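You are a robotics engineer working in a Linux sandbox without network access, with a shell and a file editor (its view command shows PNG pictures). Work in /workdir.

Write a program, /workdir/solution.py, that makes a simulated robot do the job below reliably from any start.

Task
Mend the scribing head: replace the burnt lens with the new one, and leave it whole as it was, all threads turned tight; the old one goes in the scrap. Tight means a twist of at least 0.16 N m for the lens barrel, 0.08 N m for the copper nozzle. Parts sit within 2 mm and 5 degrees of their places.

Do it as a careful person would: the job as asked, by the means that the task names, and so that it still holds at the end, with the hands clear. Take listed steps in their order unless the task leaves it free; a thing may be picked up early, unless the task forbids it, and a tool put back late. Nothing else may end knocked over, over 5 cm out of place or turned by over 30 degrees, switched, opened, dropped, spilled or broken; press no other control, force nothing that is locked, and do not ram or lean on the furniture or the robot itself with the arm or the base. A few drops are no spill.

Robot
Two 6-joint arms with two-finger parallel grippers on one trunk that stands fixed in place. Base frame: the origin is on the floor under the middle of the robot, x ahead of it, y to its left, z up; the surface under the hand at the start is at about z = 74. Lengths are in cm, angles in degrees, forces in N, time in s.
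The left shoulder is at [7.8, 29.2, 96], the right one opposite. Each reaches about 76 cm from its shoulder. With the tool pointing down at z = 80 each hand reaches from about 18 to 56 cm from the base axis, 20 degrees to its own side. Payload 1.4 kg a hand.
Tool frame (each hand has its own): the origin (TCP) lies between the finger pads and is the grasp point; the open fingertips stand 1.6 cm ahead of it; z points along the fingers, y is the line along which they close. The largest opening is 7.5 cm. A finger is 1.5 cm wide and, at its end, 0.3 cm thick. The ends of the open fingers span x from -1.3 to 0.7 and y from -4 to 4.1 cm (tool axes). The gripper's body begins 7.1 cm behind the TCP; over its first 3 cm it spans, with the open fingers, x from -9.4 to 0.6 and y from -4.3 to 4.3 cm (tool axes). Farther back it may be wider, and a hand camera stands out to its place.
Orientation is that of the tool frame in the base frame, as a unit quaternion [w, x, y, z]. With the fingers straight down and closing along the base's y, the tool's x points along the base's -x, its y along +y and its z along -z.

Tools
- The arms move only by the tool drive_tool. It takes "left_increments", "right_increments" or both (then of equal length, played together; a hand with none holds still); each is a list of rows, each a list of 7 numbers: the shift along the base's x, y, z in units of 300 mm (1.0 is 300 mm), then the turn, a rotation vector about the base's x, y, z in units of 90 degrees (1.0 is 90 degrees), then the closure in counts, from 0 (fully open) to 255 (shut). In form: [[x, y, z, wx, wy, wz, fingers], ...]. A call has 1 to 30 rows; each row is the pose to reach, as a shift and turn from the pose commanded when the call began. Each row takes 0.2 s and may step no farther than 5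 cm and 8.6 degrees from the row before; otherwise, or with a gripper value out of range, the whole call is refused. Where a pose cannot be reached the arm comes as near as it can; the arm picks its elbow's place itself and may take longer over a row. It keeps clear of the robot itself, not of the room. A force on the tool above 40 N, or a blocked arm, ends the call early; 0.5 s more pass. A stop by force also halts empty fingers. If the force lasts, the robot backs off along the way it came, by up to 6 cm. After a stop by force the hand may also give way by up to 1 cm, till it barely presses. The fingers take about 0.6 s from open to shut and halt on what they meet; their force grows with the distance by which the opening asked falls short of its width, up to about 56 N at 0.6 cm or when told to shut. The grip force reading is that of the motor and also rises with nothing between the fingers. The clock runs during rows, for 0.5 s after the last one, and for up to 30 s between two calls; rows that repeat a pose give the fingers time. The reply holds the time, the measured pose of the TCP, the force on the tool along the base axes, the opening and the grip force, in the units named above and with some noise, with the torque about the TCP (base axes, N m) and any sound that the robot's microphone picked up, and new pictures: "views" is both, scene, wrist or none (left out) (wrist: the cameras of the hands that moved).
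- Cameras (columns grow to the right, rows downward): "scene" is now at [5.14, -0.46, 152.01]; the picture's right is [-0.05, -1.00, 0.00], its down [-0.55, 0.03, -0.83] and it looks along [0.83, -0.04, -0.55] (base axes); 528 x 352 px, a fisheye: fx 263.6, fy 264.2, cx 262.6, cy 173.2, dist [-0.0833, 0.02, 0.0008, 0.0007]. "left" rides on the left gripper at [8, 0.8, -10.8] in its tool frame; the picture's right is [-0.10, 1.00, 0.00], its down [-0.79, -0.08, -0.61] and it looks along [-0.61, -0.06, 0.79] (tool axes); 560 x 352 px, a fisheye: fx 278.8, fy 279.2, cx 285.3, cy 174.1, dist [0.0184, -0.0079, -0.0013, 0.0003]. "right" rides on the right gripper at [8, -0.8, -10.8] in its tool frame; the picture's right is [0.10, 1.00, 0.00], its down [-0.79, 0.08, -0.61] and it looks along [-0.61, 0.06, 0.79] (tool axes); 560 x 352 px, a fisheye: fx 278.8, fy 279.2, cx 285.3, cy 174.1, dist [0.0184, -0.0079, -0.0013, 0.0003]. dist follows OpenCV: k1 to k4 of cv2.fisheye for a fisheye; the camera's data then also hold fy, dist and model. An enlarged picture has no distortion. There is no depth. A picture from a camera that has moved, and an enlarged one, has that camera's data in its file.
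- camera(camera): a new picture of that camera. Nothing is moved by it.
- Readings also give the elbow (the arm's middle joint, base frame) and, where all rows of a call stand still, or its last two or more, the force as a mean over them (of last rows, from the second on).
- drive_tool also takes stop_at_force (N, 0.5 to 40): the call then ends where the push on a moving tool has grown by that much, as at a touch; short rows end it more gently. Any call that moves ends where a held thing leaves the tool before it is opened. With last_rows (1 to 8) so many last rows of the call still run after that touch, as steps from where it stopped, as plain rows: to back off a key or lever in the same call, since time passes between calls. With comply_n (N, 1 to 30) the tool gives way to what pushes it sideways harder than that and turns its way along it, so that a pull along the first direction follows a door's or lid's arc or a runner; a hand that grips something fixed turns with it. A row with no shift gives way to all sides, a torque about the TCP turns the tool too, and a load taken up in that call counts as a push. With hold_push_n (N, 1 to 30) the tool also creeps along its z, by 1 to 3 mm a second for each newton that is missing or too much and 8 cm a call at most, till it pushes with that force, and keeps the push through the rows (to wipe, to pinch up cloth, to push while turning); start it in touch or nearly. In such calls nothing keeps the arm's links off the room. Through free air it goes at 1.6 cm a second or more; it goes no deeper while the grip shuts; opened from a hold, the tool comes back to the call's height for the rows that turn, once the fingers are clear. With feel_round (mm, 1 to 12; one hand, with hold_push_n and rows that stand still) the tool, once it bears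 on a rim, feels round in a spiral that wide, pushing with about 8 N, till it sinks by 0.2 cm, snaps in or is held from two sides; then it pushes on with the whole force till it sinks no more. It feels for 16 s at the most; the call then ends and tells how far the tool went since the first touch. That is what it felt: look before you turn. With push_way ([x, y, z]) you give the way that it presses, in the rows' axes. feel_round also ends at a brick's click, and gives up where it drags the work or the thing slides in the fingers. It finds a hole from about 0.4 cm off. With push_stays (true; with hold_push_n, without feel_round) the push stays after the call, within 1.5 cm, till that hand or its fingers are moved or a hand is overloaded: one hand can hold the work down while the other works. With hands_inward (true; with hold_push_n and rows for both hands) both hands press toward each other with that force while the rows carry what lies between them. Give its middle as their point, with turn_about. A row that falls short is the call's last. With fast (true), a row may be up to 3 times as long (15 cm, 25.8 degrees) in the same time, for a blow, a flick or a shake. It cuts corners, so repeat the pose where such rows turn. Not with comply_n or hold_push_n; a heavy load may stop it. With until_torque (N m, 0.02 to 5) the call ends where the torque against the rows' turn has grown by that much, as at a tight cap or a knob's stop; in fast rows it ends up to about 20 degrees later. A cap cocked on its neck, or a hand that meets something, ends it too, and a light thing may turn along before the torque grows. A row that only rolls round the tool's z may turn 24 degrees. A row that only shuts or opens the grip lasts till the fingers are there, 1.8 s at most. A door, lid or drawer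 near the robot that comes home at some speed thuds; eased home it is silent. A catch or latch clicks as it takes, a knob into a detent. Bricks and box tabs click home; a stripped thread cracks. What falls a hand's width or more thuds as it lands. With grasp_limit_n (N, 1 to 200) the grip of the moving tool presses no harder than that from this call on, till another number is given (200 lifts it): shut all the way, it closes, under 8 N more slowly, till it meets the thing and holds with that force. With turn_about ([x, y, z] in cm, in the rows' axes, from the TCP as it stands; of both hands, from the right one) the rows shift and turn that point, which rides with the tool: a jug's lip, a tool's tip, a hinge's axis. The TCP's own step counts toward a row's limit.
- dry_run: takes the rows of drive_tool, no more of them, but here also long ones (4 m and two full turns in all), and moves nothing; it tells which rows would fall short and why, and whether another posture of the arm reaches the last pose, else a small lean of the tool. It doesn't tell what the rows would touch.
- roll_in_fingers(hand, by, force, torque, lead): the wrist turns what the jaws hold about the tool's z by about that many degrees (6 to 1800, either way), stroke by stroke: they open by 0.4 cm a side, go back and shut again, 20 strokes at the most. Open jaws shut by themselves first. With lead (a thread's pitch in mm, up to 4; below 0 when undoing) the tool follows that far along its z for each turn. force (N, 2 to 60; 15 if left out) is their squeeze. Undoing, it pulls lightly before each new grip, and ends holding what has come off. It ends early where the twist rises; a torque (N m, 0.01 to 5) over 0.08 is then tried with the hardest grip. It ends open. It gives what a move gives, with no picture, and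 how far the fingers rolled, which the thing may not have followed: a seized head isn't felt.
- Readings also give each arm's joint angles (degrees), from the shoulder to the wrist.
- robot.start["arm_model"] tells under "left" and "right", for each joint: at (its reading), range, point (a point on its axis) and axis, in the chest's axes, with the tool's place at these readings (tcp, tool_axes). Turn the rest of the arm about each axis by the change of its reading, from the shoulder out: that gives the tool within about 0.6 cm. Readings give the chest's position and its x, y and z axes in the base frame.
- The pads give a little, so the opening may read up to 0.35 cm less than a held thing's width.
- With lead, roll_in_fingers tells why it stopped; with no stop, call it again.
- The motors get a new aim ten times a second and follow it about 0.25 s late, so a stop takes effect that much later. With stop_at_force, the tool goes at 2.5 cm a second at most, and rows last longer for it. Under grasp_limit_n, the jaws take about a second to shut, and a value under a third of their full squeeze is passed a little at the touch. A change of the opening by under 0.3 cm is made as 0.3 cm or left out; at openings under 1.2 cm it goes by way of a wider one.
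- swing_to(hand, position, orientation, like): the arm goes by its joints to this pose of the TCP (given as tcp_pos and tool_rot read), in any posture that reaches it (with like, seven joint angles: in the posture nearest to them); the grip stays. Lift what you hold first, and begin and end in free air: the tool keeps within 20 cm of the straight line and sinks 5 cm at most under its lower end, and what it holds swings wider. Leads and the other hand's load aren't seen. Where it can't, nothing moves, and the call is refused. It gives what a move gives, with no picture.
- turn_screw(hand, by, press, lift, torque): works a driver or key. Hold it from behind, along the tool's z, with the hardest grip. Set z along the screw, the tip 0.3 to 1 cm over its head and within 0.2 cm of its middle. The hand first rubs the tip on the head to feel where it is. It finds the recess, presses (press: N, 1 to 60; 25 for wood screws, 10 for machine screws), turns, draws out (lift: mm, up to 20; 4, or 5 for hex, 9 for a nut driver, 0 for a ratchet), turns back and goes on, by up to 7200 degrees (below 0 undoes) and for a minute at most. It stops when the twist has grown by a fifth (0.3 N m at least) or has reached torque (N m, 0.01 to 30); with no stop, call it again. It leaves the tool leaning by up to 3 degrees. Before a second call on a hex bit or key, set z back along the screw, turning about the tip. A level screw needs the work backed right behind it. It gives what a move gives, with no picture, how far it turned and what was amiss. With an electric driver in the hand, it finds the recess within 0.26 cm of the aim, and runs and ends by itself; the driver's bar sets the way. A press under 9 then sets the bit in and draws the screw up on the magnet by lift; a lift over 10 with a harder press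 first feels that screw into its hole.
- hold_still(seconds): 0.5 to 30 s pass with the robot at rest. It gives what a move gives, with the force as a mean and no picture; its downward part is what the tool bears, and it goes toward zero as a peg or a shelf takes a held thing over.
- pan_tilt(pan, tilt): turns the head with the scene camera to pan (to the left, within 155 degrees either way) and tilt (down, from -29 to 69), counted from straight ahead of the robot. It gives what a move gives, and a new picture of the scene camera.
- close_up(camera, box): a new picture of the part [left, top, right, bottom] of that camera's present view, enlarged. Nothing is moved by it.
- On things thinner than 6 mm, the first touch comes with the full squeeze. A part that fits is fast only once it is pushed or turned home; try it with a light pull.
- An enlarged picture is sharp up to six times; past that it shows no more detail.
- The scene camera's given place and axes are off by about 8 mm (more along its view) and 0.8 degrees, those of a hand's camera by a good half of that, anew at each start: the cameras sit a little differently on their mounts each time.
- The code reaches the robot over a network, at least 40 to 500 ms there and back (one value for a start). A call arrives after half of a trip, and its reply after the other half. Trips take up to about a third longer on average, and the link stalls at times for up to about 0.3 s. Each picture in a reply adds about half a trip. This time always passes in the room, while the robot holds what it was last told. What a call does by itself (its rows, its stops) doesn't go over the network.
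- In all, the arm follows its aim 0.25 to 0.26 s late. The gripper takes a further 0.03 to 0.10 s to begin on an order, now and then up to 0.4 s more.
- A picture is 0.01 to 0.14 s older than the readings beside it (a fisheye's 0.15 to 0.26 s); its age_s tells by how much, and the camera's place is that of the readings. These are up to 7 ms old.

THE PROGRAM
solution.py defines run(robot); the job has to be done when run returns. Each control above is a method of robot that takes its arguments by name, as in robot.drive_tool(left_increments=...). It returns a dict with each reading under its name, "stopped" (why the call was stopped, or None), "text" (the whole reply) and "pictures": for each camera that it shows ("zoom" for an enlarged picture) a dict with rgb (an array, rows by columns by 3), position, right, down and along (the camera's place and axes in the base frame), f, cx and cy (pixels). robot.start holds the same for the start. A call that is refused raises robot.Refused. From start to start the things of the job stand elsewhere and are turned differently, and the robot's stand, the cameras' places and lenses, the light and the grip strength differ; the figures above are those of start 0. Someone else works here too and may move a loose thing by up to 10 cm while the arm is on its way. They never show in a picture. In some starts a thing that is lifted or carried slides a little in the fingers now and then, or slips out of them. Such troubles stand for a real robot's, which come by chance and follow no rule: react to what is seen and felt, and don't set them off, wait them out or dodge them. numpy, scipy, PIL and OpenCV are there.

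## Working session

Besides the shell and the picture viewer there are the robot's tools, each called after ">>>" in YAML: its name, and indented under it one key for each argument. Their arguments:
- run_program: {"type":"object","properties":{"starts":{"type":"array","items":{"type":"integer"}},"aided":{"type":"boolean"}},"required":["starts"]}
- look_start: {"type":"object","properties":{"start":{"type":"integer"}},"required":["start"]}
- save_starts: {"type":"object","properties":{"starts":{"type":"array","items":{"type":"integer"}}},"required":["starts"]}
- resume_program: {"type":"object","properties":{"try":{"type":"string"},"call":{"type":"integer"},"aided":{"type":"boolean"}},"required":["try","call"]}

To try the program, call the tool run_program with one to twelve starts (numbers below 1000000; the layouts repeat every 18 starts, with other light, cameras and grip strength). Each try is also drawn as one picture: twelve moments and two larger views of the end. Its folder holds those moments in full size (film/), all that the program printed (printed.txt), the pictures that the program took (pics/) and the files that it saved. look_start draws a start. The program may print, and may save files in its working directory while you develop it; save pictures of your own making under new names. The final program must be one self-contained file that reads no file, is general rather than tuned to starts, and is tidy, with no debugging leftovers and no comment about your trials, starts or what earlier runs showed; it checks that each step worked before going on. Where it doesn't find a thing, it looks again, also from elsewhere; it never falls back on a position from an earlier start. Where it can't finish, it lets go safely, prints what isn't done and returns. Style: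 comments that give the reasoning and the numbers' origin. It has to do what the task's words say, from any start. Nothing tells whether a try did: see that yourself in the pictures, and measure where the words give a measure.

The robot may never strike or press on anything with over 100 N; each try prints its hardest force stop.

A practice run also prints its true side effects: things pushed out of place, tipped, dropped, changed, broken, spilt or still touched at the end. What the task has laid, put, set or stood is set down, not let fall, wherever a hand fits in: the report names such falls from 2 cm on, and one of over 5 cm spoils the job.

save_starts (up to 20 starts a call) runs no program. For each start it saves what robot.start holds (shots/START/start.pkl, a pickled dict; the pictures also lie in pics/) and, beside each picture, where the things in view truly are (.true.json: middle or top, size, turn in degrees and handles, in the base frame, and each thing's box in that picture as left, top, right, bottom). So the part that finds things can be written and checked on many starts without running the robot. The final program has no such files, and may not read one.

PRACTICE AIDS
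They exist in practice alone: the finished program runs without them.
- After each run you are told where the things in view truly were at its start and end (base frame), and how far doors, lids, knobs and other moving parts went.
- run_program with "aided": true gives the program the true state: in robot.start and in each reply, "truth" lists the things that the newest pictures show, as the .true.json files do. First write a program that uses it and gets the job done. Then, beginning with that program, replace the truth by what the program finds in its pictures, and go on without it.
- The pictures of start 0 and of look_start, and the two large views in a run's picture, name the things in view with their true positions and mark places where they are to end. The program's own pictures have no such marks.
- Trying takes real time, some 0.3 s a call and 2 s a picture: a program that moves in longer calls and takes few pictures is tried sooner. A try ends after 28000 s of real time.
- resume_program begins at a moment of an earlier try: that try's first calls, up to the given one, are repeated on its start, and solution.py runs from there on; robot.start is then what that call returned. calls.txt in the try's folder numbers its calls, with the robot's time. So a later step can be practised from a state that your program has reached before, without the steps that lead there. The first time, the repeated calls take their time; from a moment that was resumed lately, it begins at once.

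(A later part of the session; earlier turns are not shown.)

```bash
cd /workdir; cat src/h_hands.py
```

```text
# ---------------------------------------------------------------- gripping and carrying

LEANS = {15: 0.0, 24: 0.6, 6: 0.8, 32: 1.5, -6: 2.0, 39: 2.5, 45: 3.0}     # and their cost; at 15 the TCP is under the wrist
ANY_LEAN = {lean: abs(wrap(lean - 15)) / 40 for lean in np.arange(-180, 180, 7.5)}       # against a fallen part's axis
LIFT = 1.5              # parts are carried this far above what they come off


class Handler(Workplace):
    """Takes parts from place to place. A goal is the head, the tray, or an arm: that stands for bare
    bench where this arm can take the part up again."""

    @staticmethod
    def standoff(thing, height):
        """How far the hand backs off from a grip at this height to have its fingertips clear of the thing."""
        return thing.height - height + 3.2

    def expect(self, thing, reach):
        """Look at a thing, and count it as lost if it is not there."""
        if not self.see(thing, reach):
            if thing is not self.head:
                self.things.remove(thing)
            raise Trouble(f"the {thing.name} is not where or as it was")

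    @staticmethod
    def opening(thing, width):
        """How wide the fingers are as they come round a thing. Fallen parts mostly lie close to others."""
        return min(OPEN, width + (1.6 if thing.toppled else 2.6))

    def reach_for(self, thing, height, width, choose):
        """Bring the open fingers round a thing at this height, with the hold and heading that `choose`
        gives for its place. It is looked at from above and again between the fingers: it may have been moved."""
        arm, back = self.arm, self.standoff(thing, height)
        arm.open_to(self.opening(thing, width))
        for _ in range(5):
            (hold, heading), planned = choose(), thing.T
            self.travel(backed(held_at(planned, hold, heading), back))
            self.expect(thing, 2.5)
            if apart(thing.T, planned) < (1.0 if thing.toppled else 2.5):
                grip, planned = held_at(thing.T, hold, heading), thing.T
                stopped = arm.follow(line(arm.aim, backed(grip, back)) + line(backed(grip, back), grip, 1.5))
                if not stopped and self.see(thing, 0.8) and apart(thing.T, planned) < 0.8:
                    arm.settle(held_at(thing.T, hold, heading), 0.13)
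                    return hold, heading
                arm.move(backed(arm.aim, back), 2)
        raise Trouble(f"the fingers can't be brought round the {thing.name}")

    def let_go(self, thing, height, width):
        self.arm.open_to(min(OPEN, width + 1.8))
        self.arm.move(backed(self.arm.aim, self.standoff(thing, height)), 2)

    def see_load(self, view):
        """Measure how the part lies in the fingers now, since it may have slid."""
        part = self.arm.load
        if not (self.fit(view, part, 0.4, FREE) or self.fit(view, part, 1.5, FREE)):
            return False
        part.hold = inv(self.arm.T) @ part.T
        return True

    def check_load(self, view):
        """Rings can drop out of a pile unfelt, as the fingers shut on the next one. What is left is set down as it is."""
        if not (self.see_load(view) or self.unsure):
            raise Slip(f"the {self.arm.load.name} has slid in the fingers")

    # -- planning

    def places(self, part, goal):
        """Poses at which a part could be put, with their costs."""
        if goal is self.head:
            return [(0.0, goal.place(part))]
        if goal is self.tray:
            # 2 cm off its middle, the opening fingers still clear its walls. Scrap that has fallen may lie in any way.
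            ways = [(0, np.eye(4))] + [(2, part.inverted), *((4, way) for way in part.lying)] * part.toppled
            return [(0.2 * norm(xy) + cost, goal.T @ pose([*xy, TRAY_FLOOR]) @ way)
                    for xy in itertools.product((-2, 0, 2), repeat=2) for cost, way in ways]
        # On bare bench, handy for the arms, and with room for the hand beside each other thing. What has
        # slipped once may topple when it is let go, and needs more room.
        xy = self.head.T[:2, 3] + np.mgrid[-28:29:2, -28:29:2].reshape(2, -1).T
        room = self.bench.at(self.bench.room, xy)
        costs = np.where(room > 3.2, 0.4 * np.maximum(0, (9 if self.fallen else 5.5) - room), np.inf)
        costs += 0.08 * np.linalg.norm(xy - self.head.T[:2, 3], axis=1)
        for arm in {self.arm, goal}:
            costs += 0.2 * np.maximum(0, np.abs(np.linalg.norm(xy - arm.shoulder[:2], axis=1) - 36) - 9)
        for thing in self.things:
            if thing is self.head or not thing.holds(part) or thing.seat(part) > 0:
                free = thing.distance(np.c_[xy, np.full(len(xy), BENCH + 0.5)]) > 4.5
                # Beyond 50 cm from the shoulder the hand leans, and needs the room before the thing too.
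                way = thing.centre[:2] - goal.shoulder[:2]
                spots = thing.centre[:2] - np.outer([0, 0.5, 1], unit(way) * max(0, norm(way) - 50))
                costs += np.where(free, 0.35 * np.maximum(0, 13 - np.linalg.norm(xy[:, None] - spots, axis=2).min(1)), np.inf)
        places = []
        while len(places) < 12 and np.isfinite(costs.min()):
            best = costs.argmin()
            places.append((costs[best], standing(xy[best])))
            costs[np.linalg.norm(xy - xy[best], axis=1) < (5 if part.toppled else 2.5)] = np.inf
        return places + self.halfway_places(part, places) if part.toppled and len(part.rings) < 2 else places

    def halfway_places(self, part, places):
        """One grip turns a part over by about a right angle. If that won't stand it up, it is first laid
        on its side, in such a way that the next grip will; at worst it is only moved to where there is room."""
        planner, back = self.planner(self.opening(part, part.width), but=[part]), self.standoff(part, part.grip_height)
        options = {}
        for (index, (cost, place)), hold in itertools.product(enumerate(places), map(part.holding, (-45, 45, 60))):
            cost += planner.best(place, part.eased(hold, place), back, LIFT)[0]
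            for turn, way in enumerate(part.lying) if np.isfinite(cost) else ():
                total = 8 + cost + planner.best(place @ way, hold, back, LIFT)[0]
                options[index, turn] = min(total, options.get((index, turn), np.inf))
        inverted = [(50 + cost, place @ part.inverted) for cost, place in places if part.rings]
        return [(cost, places[index][1] @ part.lying[turn]) for (index, turn), cost in options.items()] + inverted

    def rise(self, part, goal):
        """From how high a part is lowered to its place."""
        return LIFT + (part.depth if goal is self.head else TRAY_H - TRAY_FLOOR if goal is self.tray else 0.5)

    def best_place(self, part, hold, goal, places=None):
        """The cost, pose and heading of the best way to put a part down with this hold."""
        planner, best = self.planner(part.width + 1.8, but=(part, goal)), (np.inf, None, None)
        back = self.standoff(part, part.grip_height)
        for cost, place in sorted(places or self.places(part, goal), key=lambda each: each[0]):
            if cost < best[0]:
                more, heading = planner.best(place, part.eased(hold, place), back, self.rise(part, goal))
                best = (cost + more, place, heading) if cost + more < best[0] else best
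        return best

    def owner(self, part):
        """The thing on the bench that a part belongs to."""
        return next(thing for thing in self.things if thing.holds(part))

    def best_grip(self, part, goal):
        """The cost, hold (on the thing that the part belongs to) and heading of the best grip on a part
        that also suits where it is to go."""
        owner, places = self.owner(part), self.places(part, goal)
        back = self.standoff(owner, owner.seat(part) + part.grip_height)
        planner, best = self.planner(self.opening(part, part.width), but=[owner]), (np.inf, None, None)
        for lean, cost in sorted((ANY_LEAN if part.toppled else LEANS).items(), key=lambda each: each[1]):
            hold = part.holding(lean) @ spin(0, -owner.seat(part))
            more, heading = planner.best(owner.T, hold, back, self.rise(part, owner))
            # From a flatter hand the camera can't line a part up with its seat.
            if cost + more < best[0] and (lean < 35 or goal is not self.head):
                cost += more + self.best_place(part, part.holding(lean), goal, places)[0]
                best = (cost, hold, heading) if cost < best[0] else best
        return best

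    def best_carry(self, part, goal):
        """The cost, arm and goal: with the arm at work if it can, else with the other; failing that, only as
        far as a handier place."""
        working = self.arm
        nearest = goal if goal in self.arms else min(self.arms, key=lambda arm: arm.distance(goal.T[:3, 3]))
        options = [(0, working, goal), (4, self.idle, goal)] + [(4, working, nearest), (8, self.idle, nearest)] * (nearest is not goal)
        best = (np.inf, working, goal)
        for cost, arm, target in options:
            if cost < best[0]:
                self.arm = arm      # on trial
                cost += self.best_grip(part, target)[0]
                best = (cost, arm, target) if cost < best[0] else best
        self.arm = working
        return best

    def nested(self, part):
        """Whether another ring lies at a fallen part's foot, and whether one lies at its mouth."""
        ends = apply(part.T, [UP * -0.5, UP * (part.height + 0.7)])
        return sum((other.distance(ends) < 0 for other in self.things if isinstance(other, Pile) and other is not part), np.zeros(2)) > 0

    # -- doing

    def pick(self, part, goal):
        """Take a part off the head, a pile or the bench."""
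        arm, owner = self.arm, self.owner(part)

        def choose():
            cost, hold, heading = self.best_grip(part, goal)
            if np.isinf(cost):
                raise Trouble(f"the {part.name} is out of reach")
            return hold, heading

        self.reach_for(owner, owner.seat(part) + part.grip_height, part.width, choose)
        part.T = owner.T @ spin(0, owner.seat(part))
        if not arm.squeeze(part.grip_force, part.width):
            raise Trouble(f"the fingers did not shut on the {part.name}")
        start, rest = arm.aim, owner is self.head or owner.seat(part) > 0
        if rest:
            owner.give(part)
        else:
            self.things.remove(owner)
        arm.load, part.hold = part, inv(arm.T) @ part.T
        if rest:
            arm.move(lifted(start, 1.0), 0.4)
        elif part.toppled and any(self.nested(part)):
            start = pose(2 * SPIGOT * part.T[:3, 2] * (1 if self.nested(part)[0] else -1)) @ start
            arm.move(start, 0.4)
        if rest and isinstance(part, Barrel) and self.came_along(owner, part):
            arm.move(start, 0.4)
            owner.take(part)
            self.let_go(owner, owner.seat(part) + part.grip_height, part.width)
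            owner.thread.undone -= 360
            raise Trouble("the barrel still hangs on its thread")
        arm.move(lifted(start, self.rise(part, owner)), 0.8)

    def came_along(self, head, barrel):
        """With the barrel lifted by a centimetre: whether the head has risen with it."""
        view, before = self.look(head, barrel), head.T
        self.see_load(view)
        risen = self.fit(view, head, 1.2, FREE) and head.T[2, 3] > before[2, 3] + 0.5
        head.T = before
        return risen

    def set_down(self, part, goal):
        """Stand the held part in the tray or on the bench."""
        arm = self.arm
        for _ in range(4):
            _, place, heading = self.best_place(part, part.hold, goal)
            if place is None:
                raise Trouble(f"there is no place to set the {part.name} down")
            try:
                self.travel(held_at(lifted(place, self.rise(part, goal)), part.eased(part.hold, place), heading))
            except Trouble:
                self.bench.occupy(place[:2, 3])     # so that another is tried next time
                raise
            view = self.look(part, margin=2.5)
            self.check_load(view)
            if goal is self.tray:
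                planned = goal.T
                if not self.see(goal, 2.5):
                    self.seek(goal)
                elif norm((goal.T - planned)[:3, 3]) < 3:
                    place = goal.T @ inv(planned) @ place
                    break
            else:
                # Since the bench was mapped, something may have been moved to this very place.
                ground = apply(standing(place[:2, 3]), np.vstack([arc("dark", radius, 0.4, 16)[:, :3] for radius in (1, 2, 3)]))
                view = view.covered(part.solids(part.T))
                if sum(view.values(view.coloured(colour), ground).sum() for colour in (*HUES, "white")) < 5:
                    break
                self.bench.occupy(place[:2, 3])
        else:
            raise Trouble(f"no free place for the {part.name} is to be seen")
        # Down till it bears: the force reading's noise is 1.5 N. A tilted ring bears sooner, by 0.02 cm a degree.
        hold = part.eased(part.hold, place)
        level = lifted(place, 0.02 * angle_between(hold[:3, 2], part.hold[:3, 2]))
        for height in (0.7, -0.25, -0.55, -0.85):
            arm.move(held_at(lifted(level, height), hold, heading), 1.0 if height > 0 else 0.3, rest=1 + (height < 0))
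            if arm.force[2] > 4 and height < 0:
                break
        part.T, part.floor = place, BENCH + TRAY_FLOOR * (goal is self.tray)
        part.toppled = tilt_of(place) > 45
        self.things.append(part)
        self.let_go(part, part.grip_height, part.width)
        self.expect(part, 1.0)

    def see_head(self, view):
        return self.fit(view, self.head, 0.6) or self.fit(view, self.head, 2.5, yaws=range(-12, 13, 6))

    def off_seat(self, part):
        """Look at the held part over the head. Its shift from its seat, or None if either is not seen."""
        view = self.look(self.head, part)
        return (part.T - self.head.place(part))[:3, 3] if self.see_load(view) and self.see_head(view) else None

    def check_head(self, view):
        """Whether the head carries just what it is thought to. Notes whether the topmost part is askew."""
        head = self.head
        if not self.see_head(view):
            return False
        if head.top:
            # The base alone tells where the part belongs.
            self.fit(view.covered(head.top.solids(head.place(head.top))), head, 0.3)
            part = head.barrel or Pile(head.rings[-1:])
            part.T = head.place(part)
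            if not self.fit(view, part, 0.6, FREE):
                return False
            shift = (part.T - head.place(part))[:3, 3]
            head.askew = max(norm(shift[:2]), abs(shift[2])) > 0.25 or tilt_of(part.T) > 4
            return norm(shift) < 0.8
        return True

    def put_on(self, part):
        """Put the held part on the head: line it up just above by sight, lower it, and see that it sits."""
        arm, head = self.arm, self.head

        def above(height):
            return held_at(lifted(head.place(part), height), part.hold, heading)

        for _ in range(4):
            _, place, heading = self.best_place(part, part.hold, head)
            if place is None:
                raise Trouble("the head is out of reach")
            self.travel(above(self.rise(part, head)))
            view = self.look(head, part)
            self.check_load(view)
            if not self.see_head(view):
                self.seek(head)
            elif norm((head.place(part) - place)[:3, 3]) < 3:
                break
        else:
            raise Trouble(f"the {part.name} and the head can't be seen together")
        for _ in range(4):
            arm.move(above(part.depth + 0.3), 0.6)
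            for _ in range(4):
                off = self.off_seat(part)
                if off is None or norm(off[:2]) < 0.1:
                    break
                arm.move(nudge(arm.aim, 0.7 * gap(above(part.depth + 0.3), arm.T)))
            start, drop = arm.aim, arm.T[2, 3] - above(0)[2, 3]
            for height in np.arange(part.depth - 0.7, 0.5, -2.2):
                arm.move(lifted(start, height - drop), 0.5)
                if arm.lag[2] > 0.4:
                    break
            else:
                arm.move(lifted(start, -0.2 - drop), 0.2, rest=2)
                off = self.off_seat(part)
                if off is not None and off[2] < 0.17 and norm(off[:2]) < 0.25:
                    break
            arm.move(start, 0.5)
        else:
            raise Trouble(f"the {part.name} won't go on to its seat")
        head.take(part)
        self.let_go(part, part.grip_height, part.width)
        if not self.check_head(self.look(head)) or head.askew:
            raise Trouble(f"the {part.name} does not seem to sit right")

    def draw_clear(self, part):
        """No finger fits between a ring on its side and what it has rolled against. So it is pinched by its
        faces, at the top of its wall, and drawn away. Whether this hand can do that."""
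        arm, planner = self.arm, self.planner(RING_H + 1.6, but=[part])
        shifts = 6 * spin(np.arange(0, 360, 20))[:, :3, 0]
        room = np.min([thing.distance(part.centre + shifts) for thing in planner.things], axis=0)
        shift = pose(shifts[np.minimum(room, self.bench.at(self.bench.room, part.centre + shifts) + 2).argmax()])

        def grip(side, lean):
            return tool_pose(part.centre + 1.3 * UP, yaw_of(part.T[:, 2:]) + side, lean)

        def ease(way):
            poses = [grip(*way), backed(grip(*way), 3.5), shift @ grip(*way), shift @ backed(grip(*way), 3.5)]
            return min(planner.clearance(poses).min(), planner.room(poses).min() / 8, 2 - abs(way[1] - 15) / 100)

        way = max(itertools.product((-90, 90), range(-30, 46, 15)), key=ease)
        if ease(way) < 0.3:
            return False
        arm.open_to(RING_H + 1.6)
        self.travel(backed(grip(*way), 3.5))
        for back in (2.2, 0):
            self.expect(part, 1.5)
            arm.settle(backed(grip(*way), back), 0.15)
        if arm.squeeze(part.grip_force, RING_H):
            arm.move(lifted(shift @ arm.aim, 0.3))
            part.T = shift @ part.T
        self.let_go(part, part.grip_height, RING_H)
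        self.expect(part, 2.5)
        return True

    def make_room(self, part):
        """The hand can't get at a part: draw it clear, or set aside the nearest thing that may be in its way."""
        owner = self.owner(part)
        if part.rings and abs(tilt_of(owner.T) - 90) < 20 and not any(self.nested(owner)):
            self.use(self.nearer_arm(owner))
            if self.draw_clear(owner):
                return
        for thing in sorted(self.things, key=lambda thing: norm(thing.centre - owner.centre)):
            if thing not in (self.head, self.tray, owner) and norm(thing.centre - owner.centre) < 18:
                self.bench.occupy(thing.centre[:2])
                if np.isfinite(self.best_carry(thing, self.arm)[0]):
                    return self.carry(thing, self.arm)
        raise Trouble(f"the {part.name} is out of reach")

    def carry(self, part, goal):
        cost, arm, goal = self.best_carry(part, goal)
        if np.isinf(cost):
            return self.make_room(part)
        self.use(arm)
        self.pick(part, goal)
        if goal is self.head:
            self.put_on(part)
        else:
            self.set_down(part, goal)
```

```bash
cd /workdir; cat src/c_parts.py
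```

```text
# ---------------------------------------------------------------- the parts
# Dimensions were measured in enlarged hand-camera pictures. Each part's frame has its origin in the
# middle of its underside and z along its axis.

PLATE = np.array([4.19, 3.2, 0.83])     # half length, half width and height of the head's foot plate
WASHERS = [(x, y) for x in (3.43, -3.43) for y in (2.4, -2.4)]
BLOCK, BLOCK_TOP = 2.37, 4.2            # half width and top of the block on the plate
COLLAR_R, COLLAR_TOP = 1.8, 5.2         # the brass collar on the block
SEAT = 4.8                              # underside of a lens that sits in the collar
RING_R, RING_H, MOUTH_R = 1.745, 1.8, 1.5       # the lenses and rings are all of one size
SPIGOT, PITCH = 0.4, 1.4                # each ring's narrower foot sinks into the ring below
SPIGOT_R, BORE_R = 1.4, 1.145           # it ends in a chamfer of 0.15 cm
RIM_TIGHT, RIM_FREE = 4.3, 4.6          # the barrel's rim above the bench: screwed home, and off its thread
THREAD = 1080                           # that is three turns, at 1 mm a turn
BARREL_R, BARREL_SHOULDER = 2.32, 6.88  # its knurled wall: radius and height
BARREL_BORE = 1.83                      # its radius inside a chamfer of 0.2 cm
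NOZZLE_R, NOZZLE_FOOT, NOZZLE_SHOULDER, NOZZLE_TIP = 1.215, 8.22, 9.15, 10.2    # above the barrel's rim
CONE_R = (1.05, 0.18)                   # the nozzle's radius at its shoulder and its tip
TRAY_HALF, TRAY_H, TRAY_FLOOR = 5.93, 2.2, 0.4

BURNT, NEW = "burnt lens", "new lens"
ABOVE_LENS = ["spacer ring", "cover window", "gas ring"]        # from the bottom up, as on the leaflet
RINGS = {BURNT: "brass", NEW: "brass", **dict(zip(ABOVE_LENS, ("white", "red", "blue")))}

# How far a thing's pose may lie from what is expected (cm, then degrees).
STANDING = [2, 2, 0.25, 0.8, 0.8, 5]
FROM_AFAR = [2, 2, 0.05, 1, 1, 5]
FREE = [0.5, 0.5, 0.5, 3, 3, 3]
TOPPLED = [1, 1, 1, 8, 8, 8]


def cylinder(T, radius, bottom, top):
    return apply(T, np.vstack([arc("dark", radius, z, 16)[:, :3] for z in (bottom, top)]))


def cuboid(T, half_x, half_y, bottom, top):
    return apply(T, [(x, y, z) for x in (half_x, -half_x) for y in (half_y, -half_y) for z in (bottom, top)])


def post_gap(points, radius, bottom, top):
    """About how far points are from a cylinder, in its frame."""
    return np.max([np.hypot(points[..., 0], points[..., 1]) - radius, bottom - points[..., 2], points[..., 2] - top], axis=0)


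def box_gap(points, half):
    return (np.concatenate([np.abs(points[..., :2]), points[..., 2:]], -1) - half).max(-1)


def facing(view, T, radius):
    """The eye's bearing in the part's frame, and half the angle of a cylinder's wall that it sees."""
    eye = apply(inv(T), view.eye)
    return np.arctan2(eye[1], eye[0]), np.arccos(np.clip(radius / max(norm(eye[:2]), 1e-6), -0.95, 0.95))


def beyond(view, T, z, up):
    """Whether the eye is above (`up` is 1) or below (-1) this height in a part's frame."""
    return up * (apply(inv(T), view.eye)[2] - z) > 0


def rim_outline(view, T, shade, radius, z, up, count, free=True):
    """What shows of a cylinder's upper or lower rim: the far side of a `free` end that faces the eye, else the near."""
    bearing, half = facing(view, T, radius)
    if free and beyond(view, T, z, up):
        bearing, half = bearing + np.pi, np.pi - half
    edges = arc(shade, radius, z, count, bearing, 0.93 * half)
    edges[:, 8] = up
    return placed(T, [edges])


def flank_outline(view, T, shade, radii, heights, count=6):
    """The two straight sides of a cylinder or cone that has these radii at these two heights."""
    radius = np.polyval(np.polyfit(heights, radii, 1), apply(inv(T), view.eye)[2])
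    bearing, half = facing(view, T, radius)
    edges = []
    for out in arc(shade, 1, 0, 2, bearing, 2 * half)[:, :3]:
        start, end = np.outer(radii, out) + np.outer(heights, UP)
        edges.append(edge(shade, np.linspace(start, end, count + 2)[1:-1], unit(end - start), out))
    return placed(T, edges)


def box_outline(view, T, shade, half, radius, count, foot=True):
    """The silhouette of a box with rounded edges: its near sides' feet and its far sides' tops."""
    eye, edges = apply(inv(T), view.eye), []
    for out in np.array([(1, 0, 0), (-1, 0, 0), (0, 1, 0), (0, -1, 0)], float):
        middle, along = out * (half - radius), np.cross(UP, out) * (half - radius)
        near = (eye - middle) @ out > 0
        middle = middle + UP * (0.75 * radius if near else half[2] - radius)
        if foot or not near:
            edges.append(bevel(shade, eye, middle - along, middle + along, out, radius, count))
    return edges


def base_outline(view, T):
    """The dark plate and block against the bench, and the washers."""
    plate = box_outline(view, T, "dark", PLATE, 0.12, 24)
    for centre in WASHERS:
        plate += [arc("dark", 0.164, 1.02, 8, centre=centre), arc("light", 0.34, 0.99, 12, centre=centre)]
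    block = box_outline(view, T, "dark", np.array([BLOCK, BLOCK, BLOCK_TOP]), 0.12, 16, foot=False)
    return np.vstack([unhidden(view, placed(T, plate), [cuboid(T, BLOCK, BLOCK, PLATE[2], BLOCK_TOP)]),
                      unhidden(view, placed(T, block), [cuboid(T, *PLATE[:2], 0, PLATE[2])])])


def nozzle_outline(view, T):
    """The copper nozzle, in the barrel's frame: its knurled wall, and the cone where that stands out from it."""
    wall = np.vstack([rim_outline(view, T, "copper", NOZZLE_R, NOZZLE_FOOT, -1, 24, free=False),
                      rim_outline(view, T, "copper", NOZZLE_R, NOZZLE_SHOULDER, 1, 24),
                      flank_outline(view, T, "copper", [NOZZLE_R] * 2, [NOZZLE_FOOT, NOZZLE_SHOULDER], 3)])
    tip = flank_outline(view, T, "copper", CONE_R, [NOZZLE_SHOULDER, NOZZLE_TIP])
    cone = np.vstack([cylinder(T, radius, z, z) for radius, z in zip(CONE_R, (NOZZLE_SHOULDER, NOZZLE_TIP))])
    edges = [unhidden(view, wall, [cone]), unhidden(view, tip, [cylinder(T, NOZZLE_R, NOZZLE_FOOT, NOZZLE_SHOULDER)])]
    if beyond(view, T, NOZZLE_TIP + 5, 1):
        edges.append(placed(T, [arc("dark", 0.075, NOZZLE_TIP, 6)]))
    edges = np.vstack(edges)
    uv, normal = in_picture(view, edges)
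    before_tray = sample(view.coloured("red"), uv + normal * 0.15 * view.scale(apply(T, UP * NOZZLE_FOOT))) > 0.5
    edges[before_tray, 9] = list(SHADES).index("copper on red")
    return edges


def ring_outline(view, T, shade, radius=RING_R, foot=SPIGOT, top=RING_H, bare=True, stands_out=True):
    """A ring's wall against what lies around it, and its rims if it is `bare` of other rings. Its foot
    `stands_out` unless it sits on its own colour. Bevels take 0.02 cm off the edges."""
    edges = [rim_outline(view, T, shade, radius - 0.015, foot + 0.02, -1, 24 * stands_out, free=False),
             flank_outline(view, T, shade, [radius] * 2, [foot, top])]
    if bare:
        edges.append(rim_outline(view, T, shade, radius - 0.03, top - 0.025, 1, 28))
    if bare and beyond(view, T, top + 3, 1):
        edges.append(placed(T, [arc(shade, radius - RING_R + MOUTH_R, top, 16, facing(view, T, radius)[0], 1.0, side=-1)]))
    return np.vstack(edges)


def underside_outline(view, T, shade):
    """The lower end of a ring that does not stand on it. Only this tells its top from its bottom."""
    spigot = np.vstack([rim_outline(view, T, shade, SPIGOT_R - 0.15, 0, -1, 28),
                        flank_outline(view, T, shade, [SPIGOT_R] * 2, [0.15, SPIGOT], 2)])
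    shoulder = rim_outline(view, T, shade, RING_R - 0.02, SPIGOT + 0.02, -1, 24)
    edges = [unhidden(view, spigot, [cylinder(T, RING_R, SPIGOT, RING_H)]),
             unhidden(view, shoulder, [cylinder(T, SPIGOT_R, 0, SPIGOT)])]
    if beyond(view, T, -3, -1):
        edges.append(placed(T, [arc(shade, BORE_R, 0, 32, side=-1)]))
    return np.vstack(edges)


def wall_is(view, T, colour, radius, bottom, top):
    """Whether a cylinder's near wall has this colour, as far as it shows."""
    bearing, _ = facing(view, T, radius)
    wall = np.vstack([arc("dark", radius, z, 9, bearing, 0.7)[:, :3] for z in np.linspace(bottom, top, 7)[2:5]])
    coloured = view.values(view.coloured(colour), apply(T, wall))
    return len(coloured) < 6 or coloured.mean() > 0.5


class Thing:
    """Something on the bench, with the pose T at which it was last seen. A subclass gives its `outline`,
    its `posts` (radius, bottom and top of the cylinders that hold it), and the `mark` by which it is
    spotted from afar (colour, height and width)."""

    yaws = [0]      # the turns in which it looks different
    seen = 0.6      # the share of its outline that shows it where it is expected: chance gets to about 0.5
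    sure = 0.75     # and the share that tells it from all else in a picture
    rings = ()      # the lenses and rings that it holds, from the bottom up
    T = None
    floor = BENCH   # what it stands on
    hold = None     # its pose in the tool frame, while it is held
    toppled = False     # whether it has fallen and is yet to be stood on the bench
    settles = (0, 0)    # from what tilt it drops to rest when it is let go: on its foot, and on its side

    @property
    def height(self):
        return max(top for _, _, top in self.posts())

    @property
    def centre(self):
        return apply(self.T, UP * self.height / 2)

    @property
    def inverted(self):
        """A part's pose when it is upside down, in the frame of its place."""
        return pose(UP * self.height, rot([180, 0, 0]))

    @property
    def lying(self):
        """And its poses on its side."""
        return [spin(turn) @ pose(UP * self.width / 2, rot([0, 90, 0])) @ spin(0, -self.height / 2) for turn in range(0, 360, 30)]

    def solids(self, T):
        return [cylinder(T, *post) for post in self.posts()]

    def gaps(self, points):
        return [post_gap(points, *post) for post in self.posts()]

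    def distance(self, points):
        """About how far these points are from the thing; below zero inside it."""
        return np.min(self.gaps(apply(inv(self.T), points)), axis=0)

    def holds(self, part):
        return part is self or bool(set(self.rings) & set(part.rings))

    def seat(self, part):
        """How high on this thing a part's underside lies, or would lie if it were put on."""
        return PITCH * len([ring for ring in self.rings if ring not in part.rings])

    def give(self, part):
        self.rings = [ring for ring in self.rings if ring not in part.rings]

    def take(self, part):
        self.rings = [*self.rings, *part.rings]

    def visible(self, view, T):
        return unhidden(view, self.outline(view, T), view.covers)

    def guess(self, view, T, reach, yaws):
        return search(view, self.visible, [T @ spin(yaw) for yaw in yaws], reach)

    def eased(self, hold, place):
        """A hold to set a fallen part down by. It arrives tilted, which spares the hand as much lean."""
        lean = wrap(np.degrees(np.arctan2(-hold[0, 2], -hold[2, 2])) + tilt_of(place), 180)
        tilt = np.clip(lean - np.clip(lean, -15, 35), *self.settles[tilt_of(place) > 45] * np.array([-1, 1])) * self.toppled
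        middle = apply(hold, UP * self.height / 2)
        return pose(middle, rot([0, -tilt, 0])) @ pose(-middle) @ hold

    def rivals(self, view, T):
        """The poses that are easily mistaken for T."""
        return []

    def genuine(self, view, T):
        """Whether the colours at a pose that suits the outline are this thing's."""
        return True


class Tray(Thing):
    name = "scrap tray"
    yaws = range(0, 90, 6)
    sure = 0.4      # its label breaks the outline, and nothing else is so large and red

    def posts(self):
        return [(1.35 * TRAY_HALF, 0, TRAY_H)]

    def solids(self, T):
        return [cuboid(T, TRAY_HALF, TRAY_HALF, 0, TRAY_H)]

    def gaps(self, points):
        outer = box_gap(points, [TRAY_HALF, TRAY_HALF, TRAY_H])
        return [np.maximum(outer, TRAY_HALF - 0.6 - np.abs(points[..., :2]).max(-1))]

    def mark(self):
        return "red", TRAY_H / 2, 2.4 * TRAY_HALF

    def outline(self, view, T):
        return placed(T, box_outline(view, T, "red", np.array([TRAY_HALF, TRAY_HALF, TRAY_H]), 0.2, 20))


class Barrel(Thing):
    """The barrel with the nozzle on it. Held 4.2 cm above its rim, the nozzle's tip just clears the palm."""

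    name = "barrel"
    seen = 0.5      # it loses edges against the bench, but copper ones don't come by chance
    width, grip_height, grip_force = 2 * BARREL_R, 4.2, 45
    depth = SEAT + SPIGOT + 4 * PITCH - RIM_FREE        # how far it goes down over the stack

    def posts(self):
        return [(BARREL_R, 0, BARREL_SHOULDER), (NOZZLE_R, BARREL_SHOULDER, NOZZLE_TIP)]

    def holding(self, lean):
        return holding(self.grip_height, lean)

    def mark(self):
        return "copper", NOZZLE_SHOULDER, 2 * NOZZLE_R

    def body(self, view, T):
        """What hides the nozzle from an eye that is nearer the open end."""
        return [cylinder(T, BARREL_R, 0, BARREL_SHOULDER)] * int(beyond(view, T, NOZZLE_FOOT, -1))

    def outline(self, view, T):
        """Grey metal hardly shows against the bench: what does is the nozzle, the rim before the head, and the dark bore."""
        if not self.toppled:
            rim = rim_outline(view, T, "light", BARREL_R, 0, -1, 30 * (T[2, 3] > BENCH + 3.5), free=False)
            return np.vstack([nozzle_outline(view, T), rim])
        edges = [unhidden(view, nozzle_outline(view, T), self.body(view, T)),
                 flank_outline(view, T, "light", [BARREL_R] * 2, [0, BARREL_SHOULDER], 8)]
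        if beyond(view, T, -3, -1):
            near = facing(view, T, BARREL_R)[0]
            edges.append(placed(T, [arc("light", BARREL_BORE, 0.2, 20, near + np.pi, 1.5, side=-1),
                                    arc("light", BARREL_BORE + 0.17, 0, 16, near, 1.1, side=-1)]))
        return np.vstack(edges)

    def genuine(self, view, T):
        view = view.covered(self.body(view, T)) if self.toppled else view
        return wall_is(view, T, "copper", NOZZLE_R, NOZZLE_FOOT, NOZZLE_SHOULDER)


class Pile(Thing):
    """One or more rings, nested from the bottom up. The fingers take the lowest, and the others ride on it."""

    # The fingertips end 0.7 cm under the grip: half a centimetre clear of the ring below.
    width, grip_height, grip_force, depth = 2 * RING_R, 1.6, 15, SPIGOT
    settles = (24, 11)      # half of what would tip it over

    def __init__(self, rings):
        self.rings = list(rings)

    @property
    def name(self):
        return self.rings[0] + " with what is on it" * (len(self.rings) > 1)

    def posts(self):
        return [(RING_R, SPIGOT, SPIGOT + PITCH * len(self.rings))]

    def holding(self, lean):
        """Fingers that come from the side or from below reach less far down the wall."""
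        return holding(np.interp(abs(lean), [45, 135], [self.grip_height, RING_H + SPIGOT - self.grip_height]), lean)

    def mark(self):
        return RINGS[self.rings[-1]], PITCH * len(self.rings), 2.2 * RING_R

    def outline(self, view, T):
        in_collar = abs(T[2, 3] - BENCH - SEAT) < 0.7 and RINGS[self.rings[0]] == "brass"
        edges = [ring_outline(view, T @ spin(0, PITCH * level), RINGS[ring], bare=ring == self.rings[-1],
                              stands_out=level > 0 or not (in_collar or self.toppled))
                 for level, ring in enumerate(self.rings)]
        if not self.toppled:
            return np.vstack(edges)
        # Fallen rings lie half in one another: an edge is hidden where another ring's colour lies inside it.
        edges = np.vstack([*edges, underside_outline(view, T, RINGS[self.rings[0]])])
        uv, normal = in_picture(view, edges)
        inside = uv - normal * 0.1 * view.scale(T[:3, 3])
        foreign = set(RINGS.values()) - {RINGS[ring] for ring in self.rings}
        return edges[sum((sample(view.coloured(colour), inside) for colour in foreign), np.zeros(len(edges))) < 0.5]

    def rivals(self, view, T):
        """A ring's wall has the same silhouette upside down, and turned half round about the line of sight."""
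        middle = apply(T, UP * (RING_H + SPIGOT) / 2)
        turned = pose(middle, rot(180 * unit(middle - view.eye))) @ pose(-middle) @ T
        over = pose(UP * (RING_H + SPIGOT), rot([180, 0, 0]))
        return [T @ over, turned, turned @ over] if len(self.rings) == 1 else []

    def genuine(self, view, T):
        """The burnt glass is scorched orange from 0.5 to 1 cm off its middle; the new one is pale blue."""
        if not all(wall_is(view, T @ spin(0, PITCH * level), RINGS[ring], RING_R, SPIGOT, RING_H)
                   for level, ring in enumerate(self.rings)):
            return False
        glass, eye = arc("dark", 0.75, 1.2, 24)[:, :3], apply(inv(T), view.eye)
        in_mouth = np.linalg.norm((glass + (eye - glass) * (RING_H - 1.2) / (eye[2] - 1.2))[:, :2], axis=1) < MOUTH_R - 0.1
        glass = view.values(view.shade("copper"), apply(T, glass[in_mouth & (eye[2] > RING_H)]))
        return self.rings[-1] not in (BURNT, NEW) or len(glass) < 12 or (np.median(glass) > 0.15) == (self.rings[-1] == BURNT)


class Thread:
    """A part that screws on to the head: its width, the height at which to grip it, the twist to give it
    and the push that keeps the head from turning along."""

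    def __init__(self, name, width, height, torque, press):
        self.name, self.width, self.height, self.torque, self.press = name, width, height, torque, press
        self.undone = 0.0       # degrees
        self.tight = False      # whether it has been felt to be tight


class Head(Thing):
    """The base with its collar, the rings in the collar and the barrel, if that is on."""

    name = "head"
    yaws = range(0, 180, 6)

    def __init__(self, rings, barrel):
        self.rings, self.barrel = list(rings), barrel
        # The torque reading errs by up to 0.1 N m, so each twist is well over what the task asks.
        self.thread = Thread("barrel", Barrel.width, RIM_TIGHT + Barrel.grip_height + 0.15, 0.45, 20)
        self.nozzle = Thread("nozzle", 2 * NOZZLE_R, RIM_TIGHT + NOZZLE_FOOT + 0.75, 0.2, 10)
        self.dragged = 0.0      # degrees by which the hand has turned the whole head
        self.askew = False      # whether its topmost part has to come off and go on anew

    @property
    def rim(self):
        return np.interp(self.thread.undone, [0, THREAD], [RIM_TIGHT, RIM_FREE])

    @property
    def top(self):
        """What shows on the base. The barrel hides the rings."""
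        return self.barrel or (Pile(self.rings) if self.rings else None)

    def holds(self, part):
        return part is self.barrel or super().holds(part)

    def place(self, part):
        return self.T @ spin(0, self.seat(part))

    def seat(self, part):
        return self.rim if isinstance(part, Barrel) else SEAT + super().seat(part)

    def give(self, part):
        super().give(part)
        self.barrel, self.askew = None, False

    def take(self, part):
        super().take(part)
        part.toppled = False
        self.barrel = part if isinstance(part, Barrel) else None

    def posts(self):
        posts, top = [(norm(PLATE[:2]), 0, PLATE[2]), (1.4 * BLOCK, 0, BLOCK_TOP), (COLLAR_R, BLOCK_TOP, COLLAR_TOP)], self.top
        return posts + [(radius, self.seat(top) + low, self.seat(top) + high) for radius, low, high in (top.posts() if top else [])]

    def gaps(self, points):
        """The gas fitting stands out from one end of the block, as far as the plate does."""
        return [box_gap(points, PLATE), box_gap(points, [PLATE[0], BLOCK, BLOCK_TOP - 1]),
                box_gap(points, [BLOCK, BLOCK, BLOCK_TOP]), *super().gaps(points)[2:]]

    def mark(self):
        if not self.top:
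            return "brass", COLLAR_TOP, 2 * COLLAR_R
        colour, height, width = self.top.mark()
        return colour, self.seat(self.top) + height, width

    def outline(self, view, T):
        # Each layer hides what lies below it.
        edges, top = unhidden(view, base_outline(view, T), [cylinder(T, COLLAR_R, BLOCK_TOP, COLLAR_TOP)]), self.top
        edges = np.vstack([edges, ring_outline(view, T, "brass", COLLAR_R, BLOCK_TOP - 0.02, COLLAR_TOP, not top)])
        if top:
            seat = T @ spin(0, self.seat(top))
            edges = np.vstack([unhidden(view, edges, top.solids(seat)), top.outline(view, seat)])
        return edges

    def genuine(self, view, T):
        return not self.top or self.top.genuine(view, T @ spin(0, self.seat(self.top)))

    def guess(self, view, T, reach, yaws):
        """A camera that is a few degrees off sees the nozzle beside its place, so it is sought by itself."""
        if reach < 2 or not self.barrel:
            return super().guess(view, T, reach, yaws)

        def base(view, T):
            edges = self.visible(view, T)
            return edges[apply(inv(T), edges[:, :3])[:, 2] < BLOCK_TOP + 0.05]

        foot = search(view, base, [T @ spin(yaw) for yaw in yaws], reach)
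        barrel = search(view, nozzle_outline, [T @ spin(0, self.rim)], reach)
        axis = unit(apply(barrel, UP * NOZZLE_SHOULDER) - foot[:3, 3])
        return nudge(foot, np.r_[0, 0, 0, np.degrees(np.cross(foot[:3, 2], axis))])


def marks(view, thing):
    """Each patch in a picture that has the colour and size of a thing's mark, as the point where that would be."""
    colour, height, width = thing.mark()
    patches, _ = ndimage.label(ndimage.binary_closing(view.coloured(colour), iterations=2))
    for rows, columns in ndimage.find_objects(patches):
        low, high = np.array([columns.start, rows.start]), np.array([columns.stop, rows.stop])
        mark = view.onto((low + high - 1) / 2, BENCH + height)[0]
        if view.inside(np.array([low, high])).all() and 0.4 < (high - low).max() / view.scale(mark) / width < 1.9:
            yield mark


def best_fit(view, thing, fits):
    """Of fits in different attitudes, the one that explains the most and neither lies in the bench nor floats over it."""
    fits = [fit for fit in fits if fit.score > 0 and thing.genuine(view, fit.T)
            and -1 < np.vstack(thing.solids(fit.T))[:, 2].min() - BENCH < 3]
    return max(fits, key=lambda fit: fit.score, default=Fit(thing.T))


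def weigh_rivals(view, thing, fit, share=0.0):
    """The best of a fit and of those of its rivals that show this share of their outline."""
    rivals = [refine(view, thing.visible, T, TOPPLED, 0.3) for T in thing.rivals(view, fit.T)] if fit.score > 0 else []
    return best_fit(view, thing, [fit, *(rival for rival in rivals if rival.share > share)])


def fit_standing(view, thing, mark):
    """Fit a thing that stands with its mark about at this point."""
    guess = thing.guess(view, standing(mark), max(2.0, thing.mark()[2] / 3), thing.yaws)
    slack = STANDING if view.eye[2] < BENCH + 55 else FROM_AFAR
    fit = refine(view, thing.visible, guess, slack, 0.4, standing(guess[:2, 3], yaw_of(guess)))
    return fit if thing.genuine(view, fit.T) else Fit(thing.T)


def fit_fallen(view, thing, mark):
    """Fit a part in any attitude, with its mark on the line of sight to this point. The attitudes tried
    lie some 30 degrees apart. Rings that lie on their side are loose, so a pile counts only if it stands."""
    tilts = zip(range(0, 181, 30), (1, 6, 10, 14, 10, 6, 1)) if len(thing.rings) < 2 else [(0, 1)]
    fits = []
    for R in (rot(UP * yaw) @ rot([0, tilt, 0]) for tilt, count in tilts for yaw in np.arange(count) * 360 / count):
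        offset = R[:, 2] * (thing.mark()[1] - 0.3)
        height = offset[2] - np.vstack(thing.solids(pose(R=R)))[:, 2].min()
        guess = search(view, thing.visible, [pose(view.onto(view.pix(mark), BENCH + height)[0] - offset, R)], 1.3)
        if thing.genuine(view, guess):
            fits.append(refine(view, thing.visible, guess, [2, 2, 2, 20, 20, 20], 0.45))
    fits = [fit for fit in fits if len(thing.rings) < 2 or (tilt_of(fit.T) < 30 and fit.share > 0.8)]
    return weigh_rivals(view, thing, best_fit(view, thing, fits))
```

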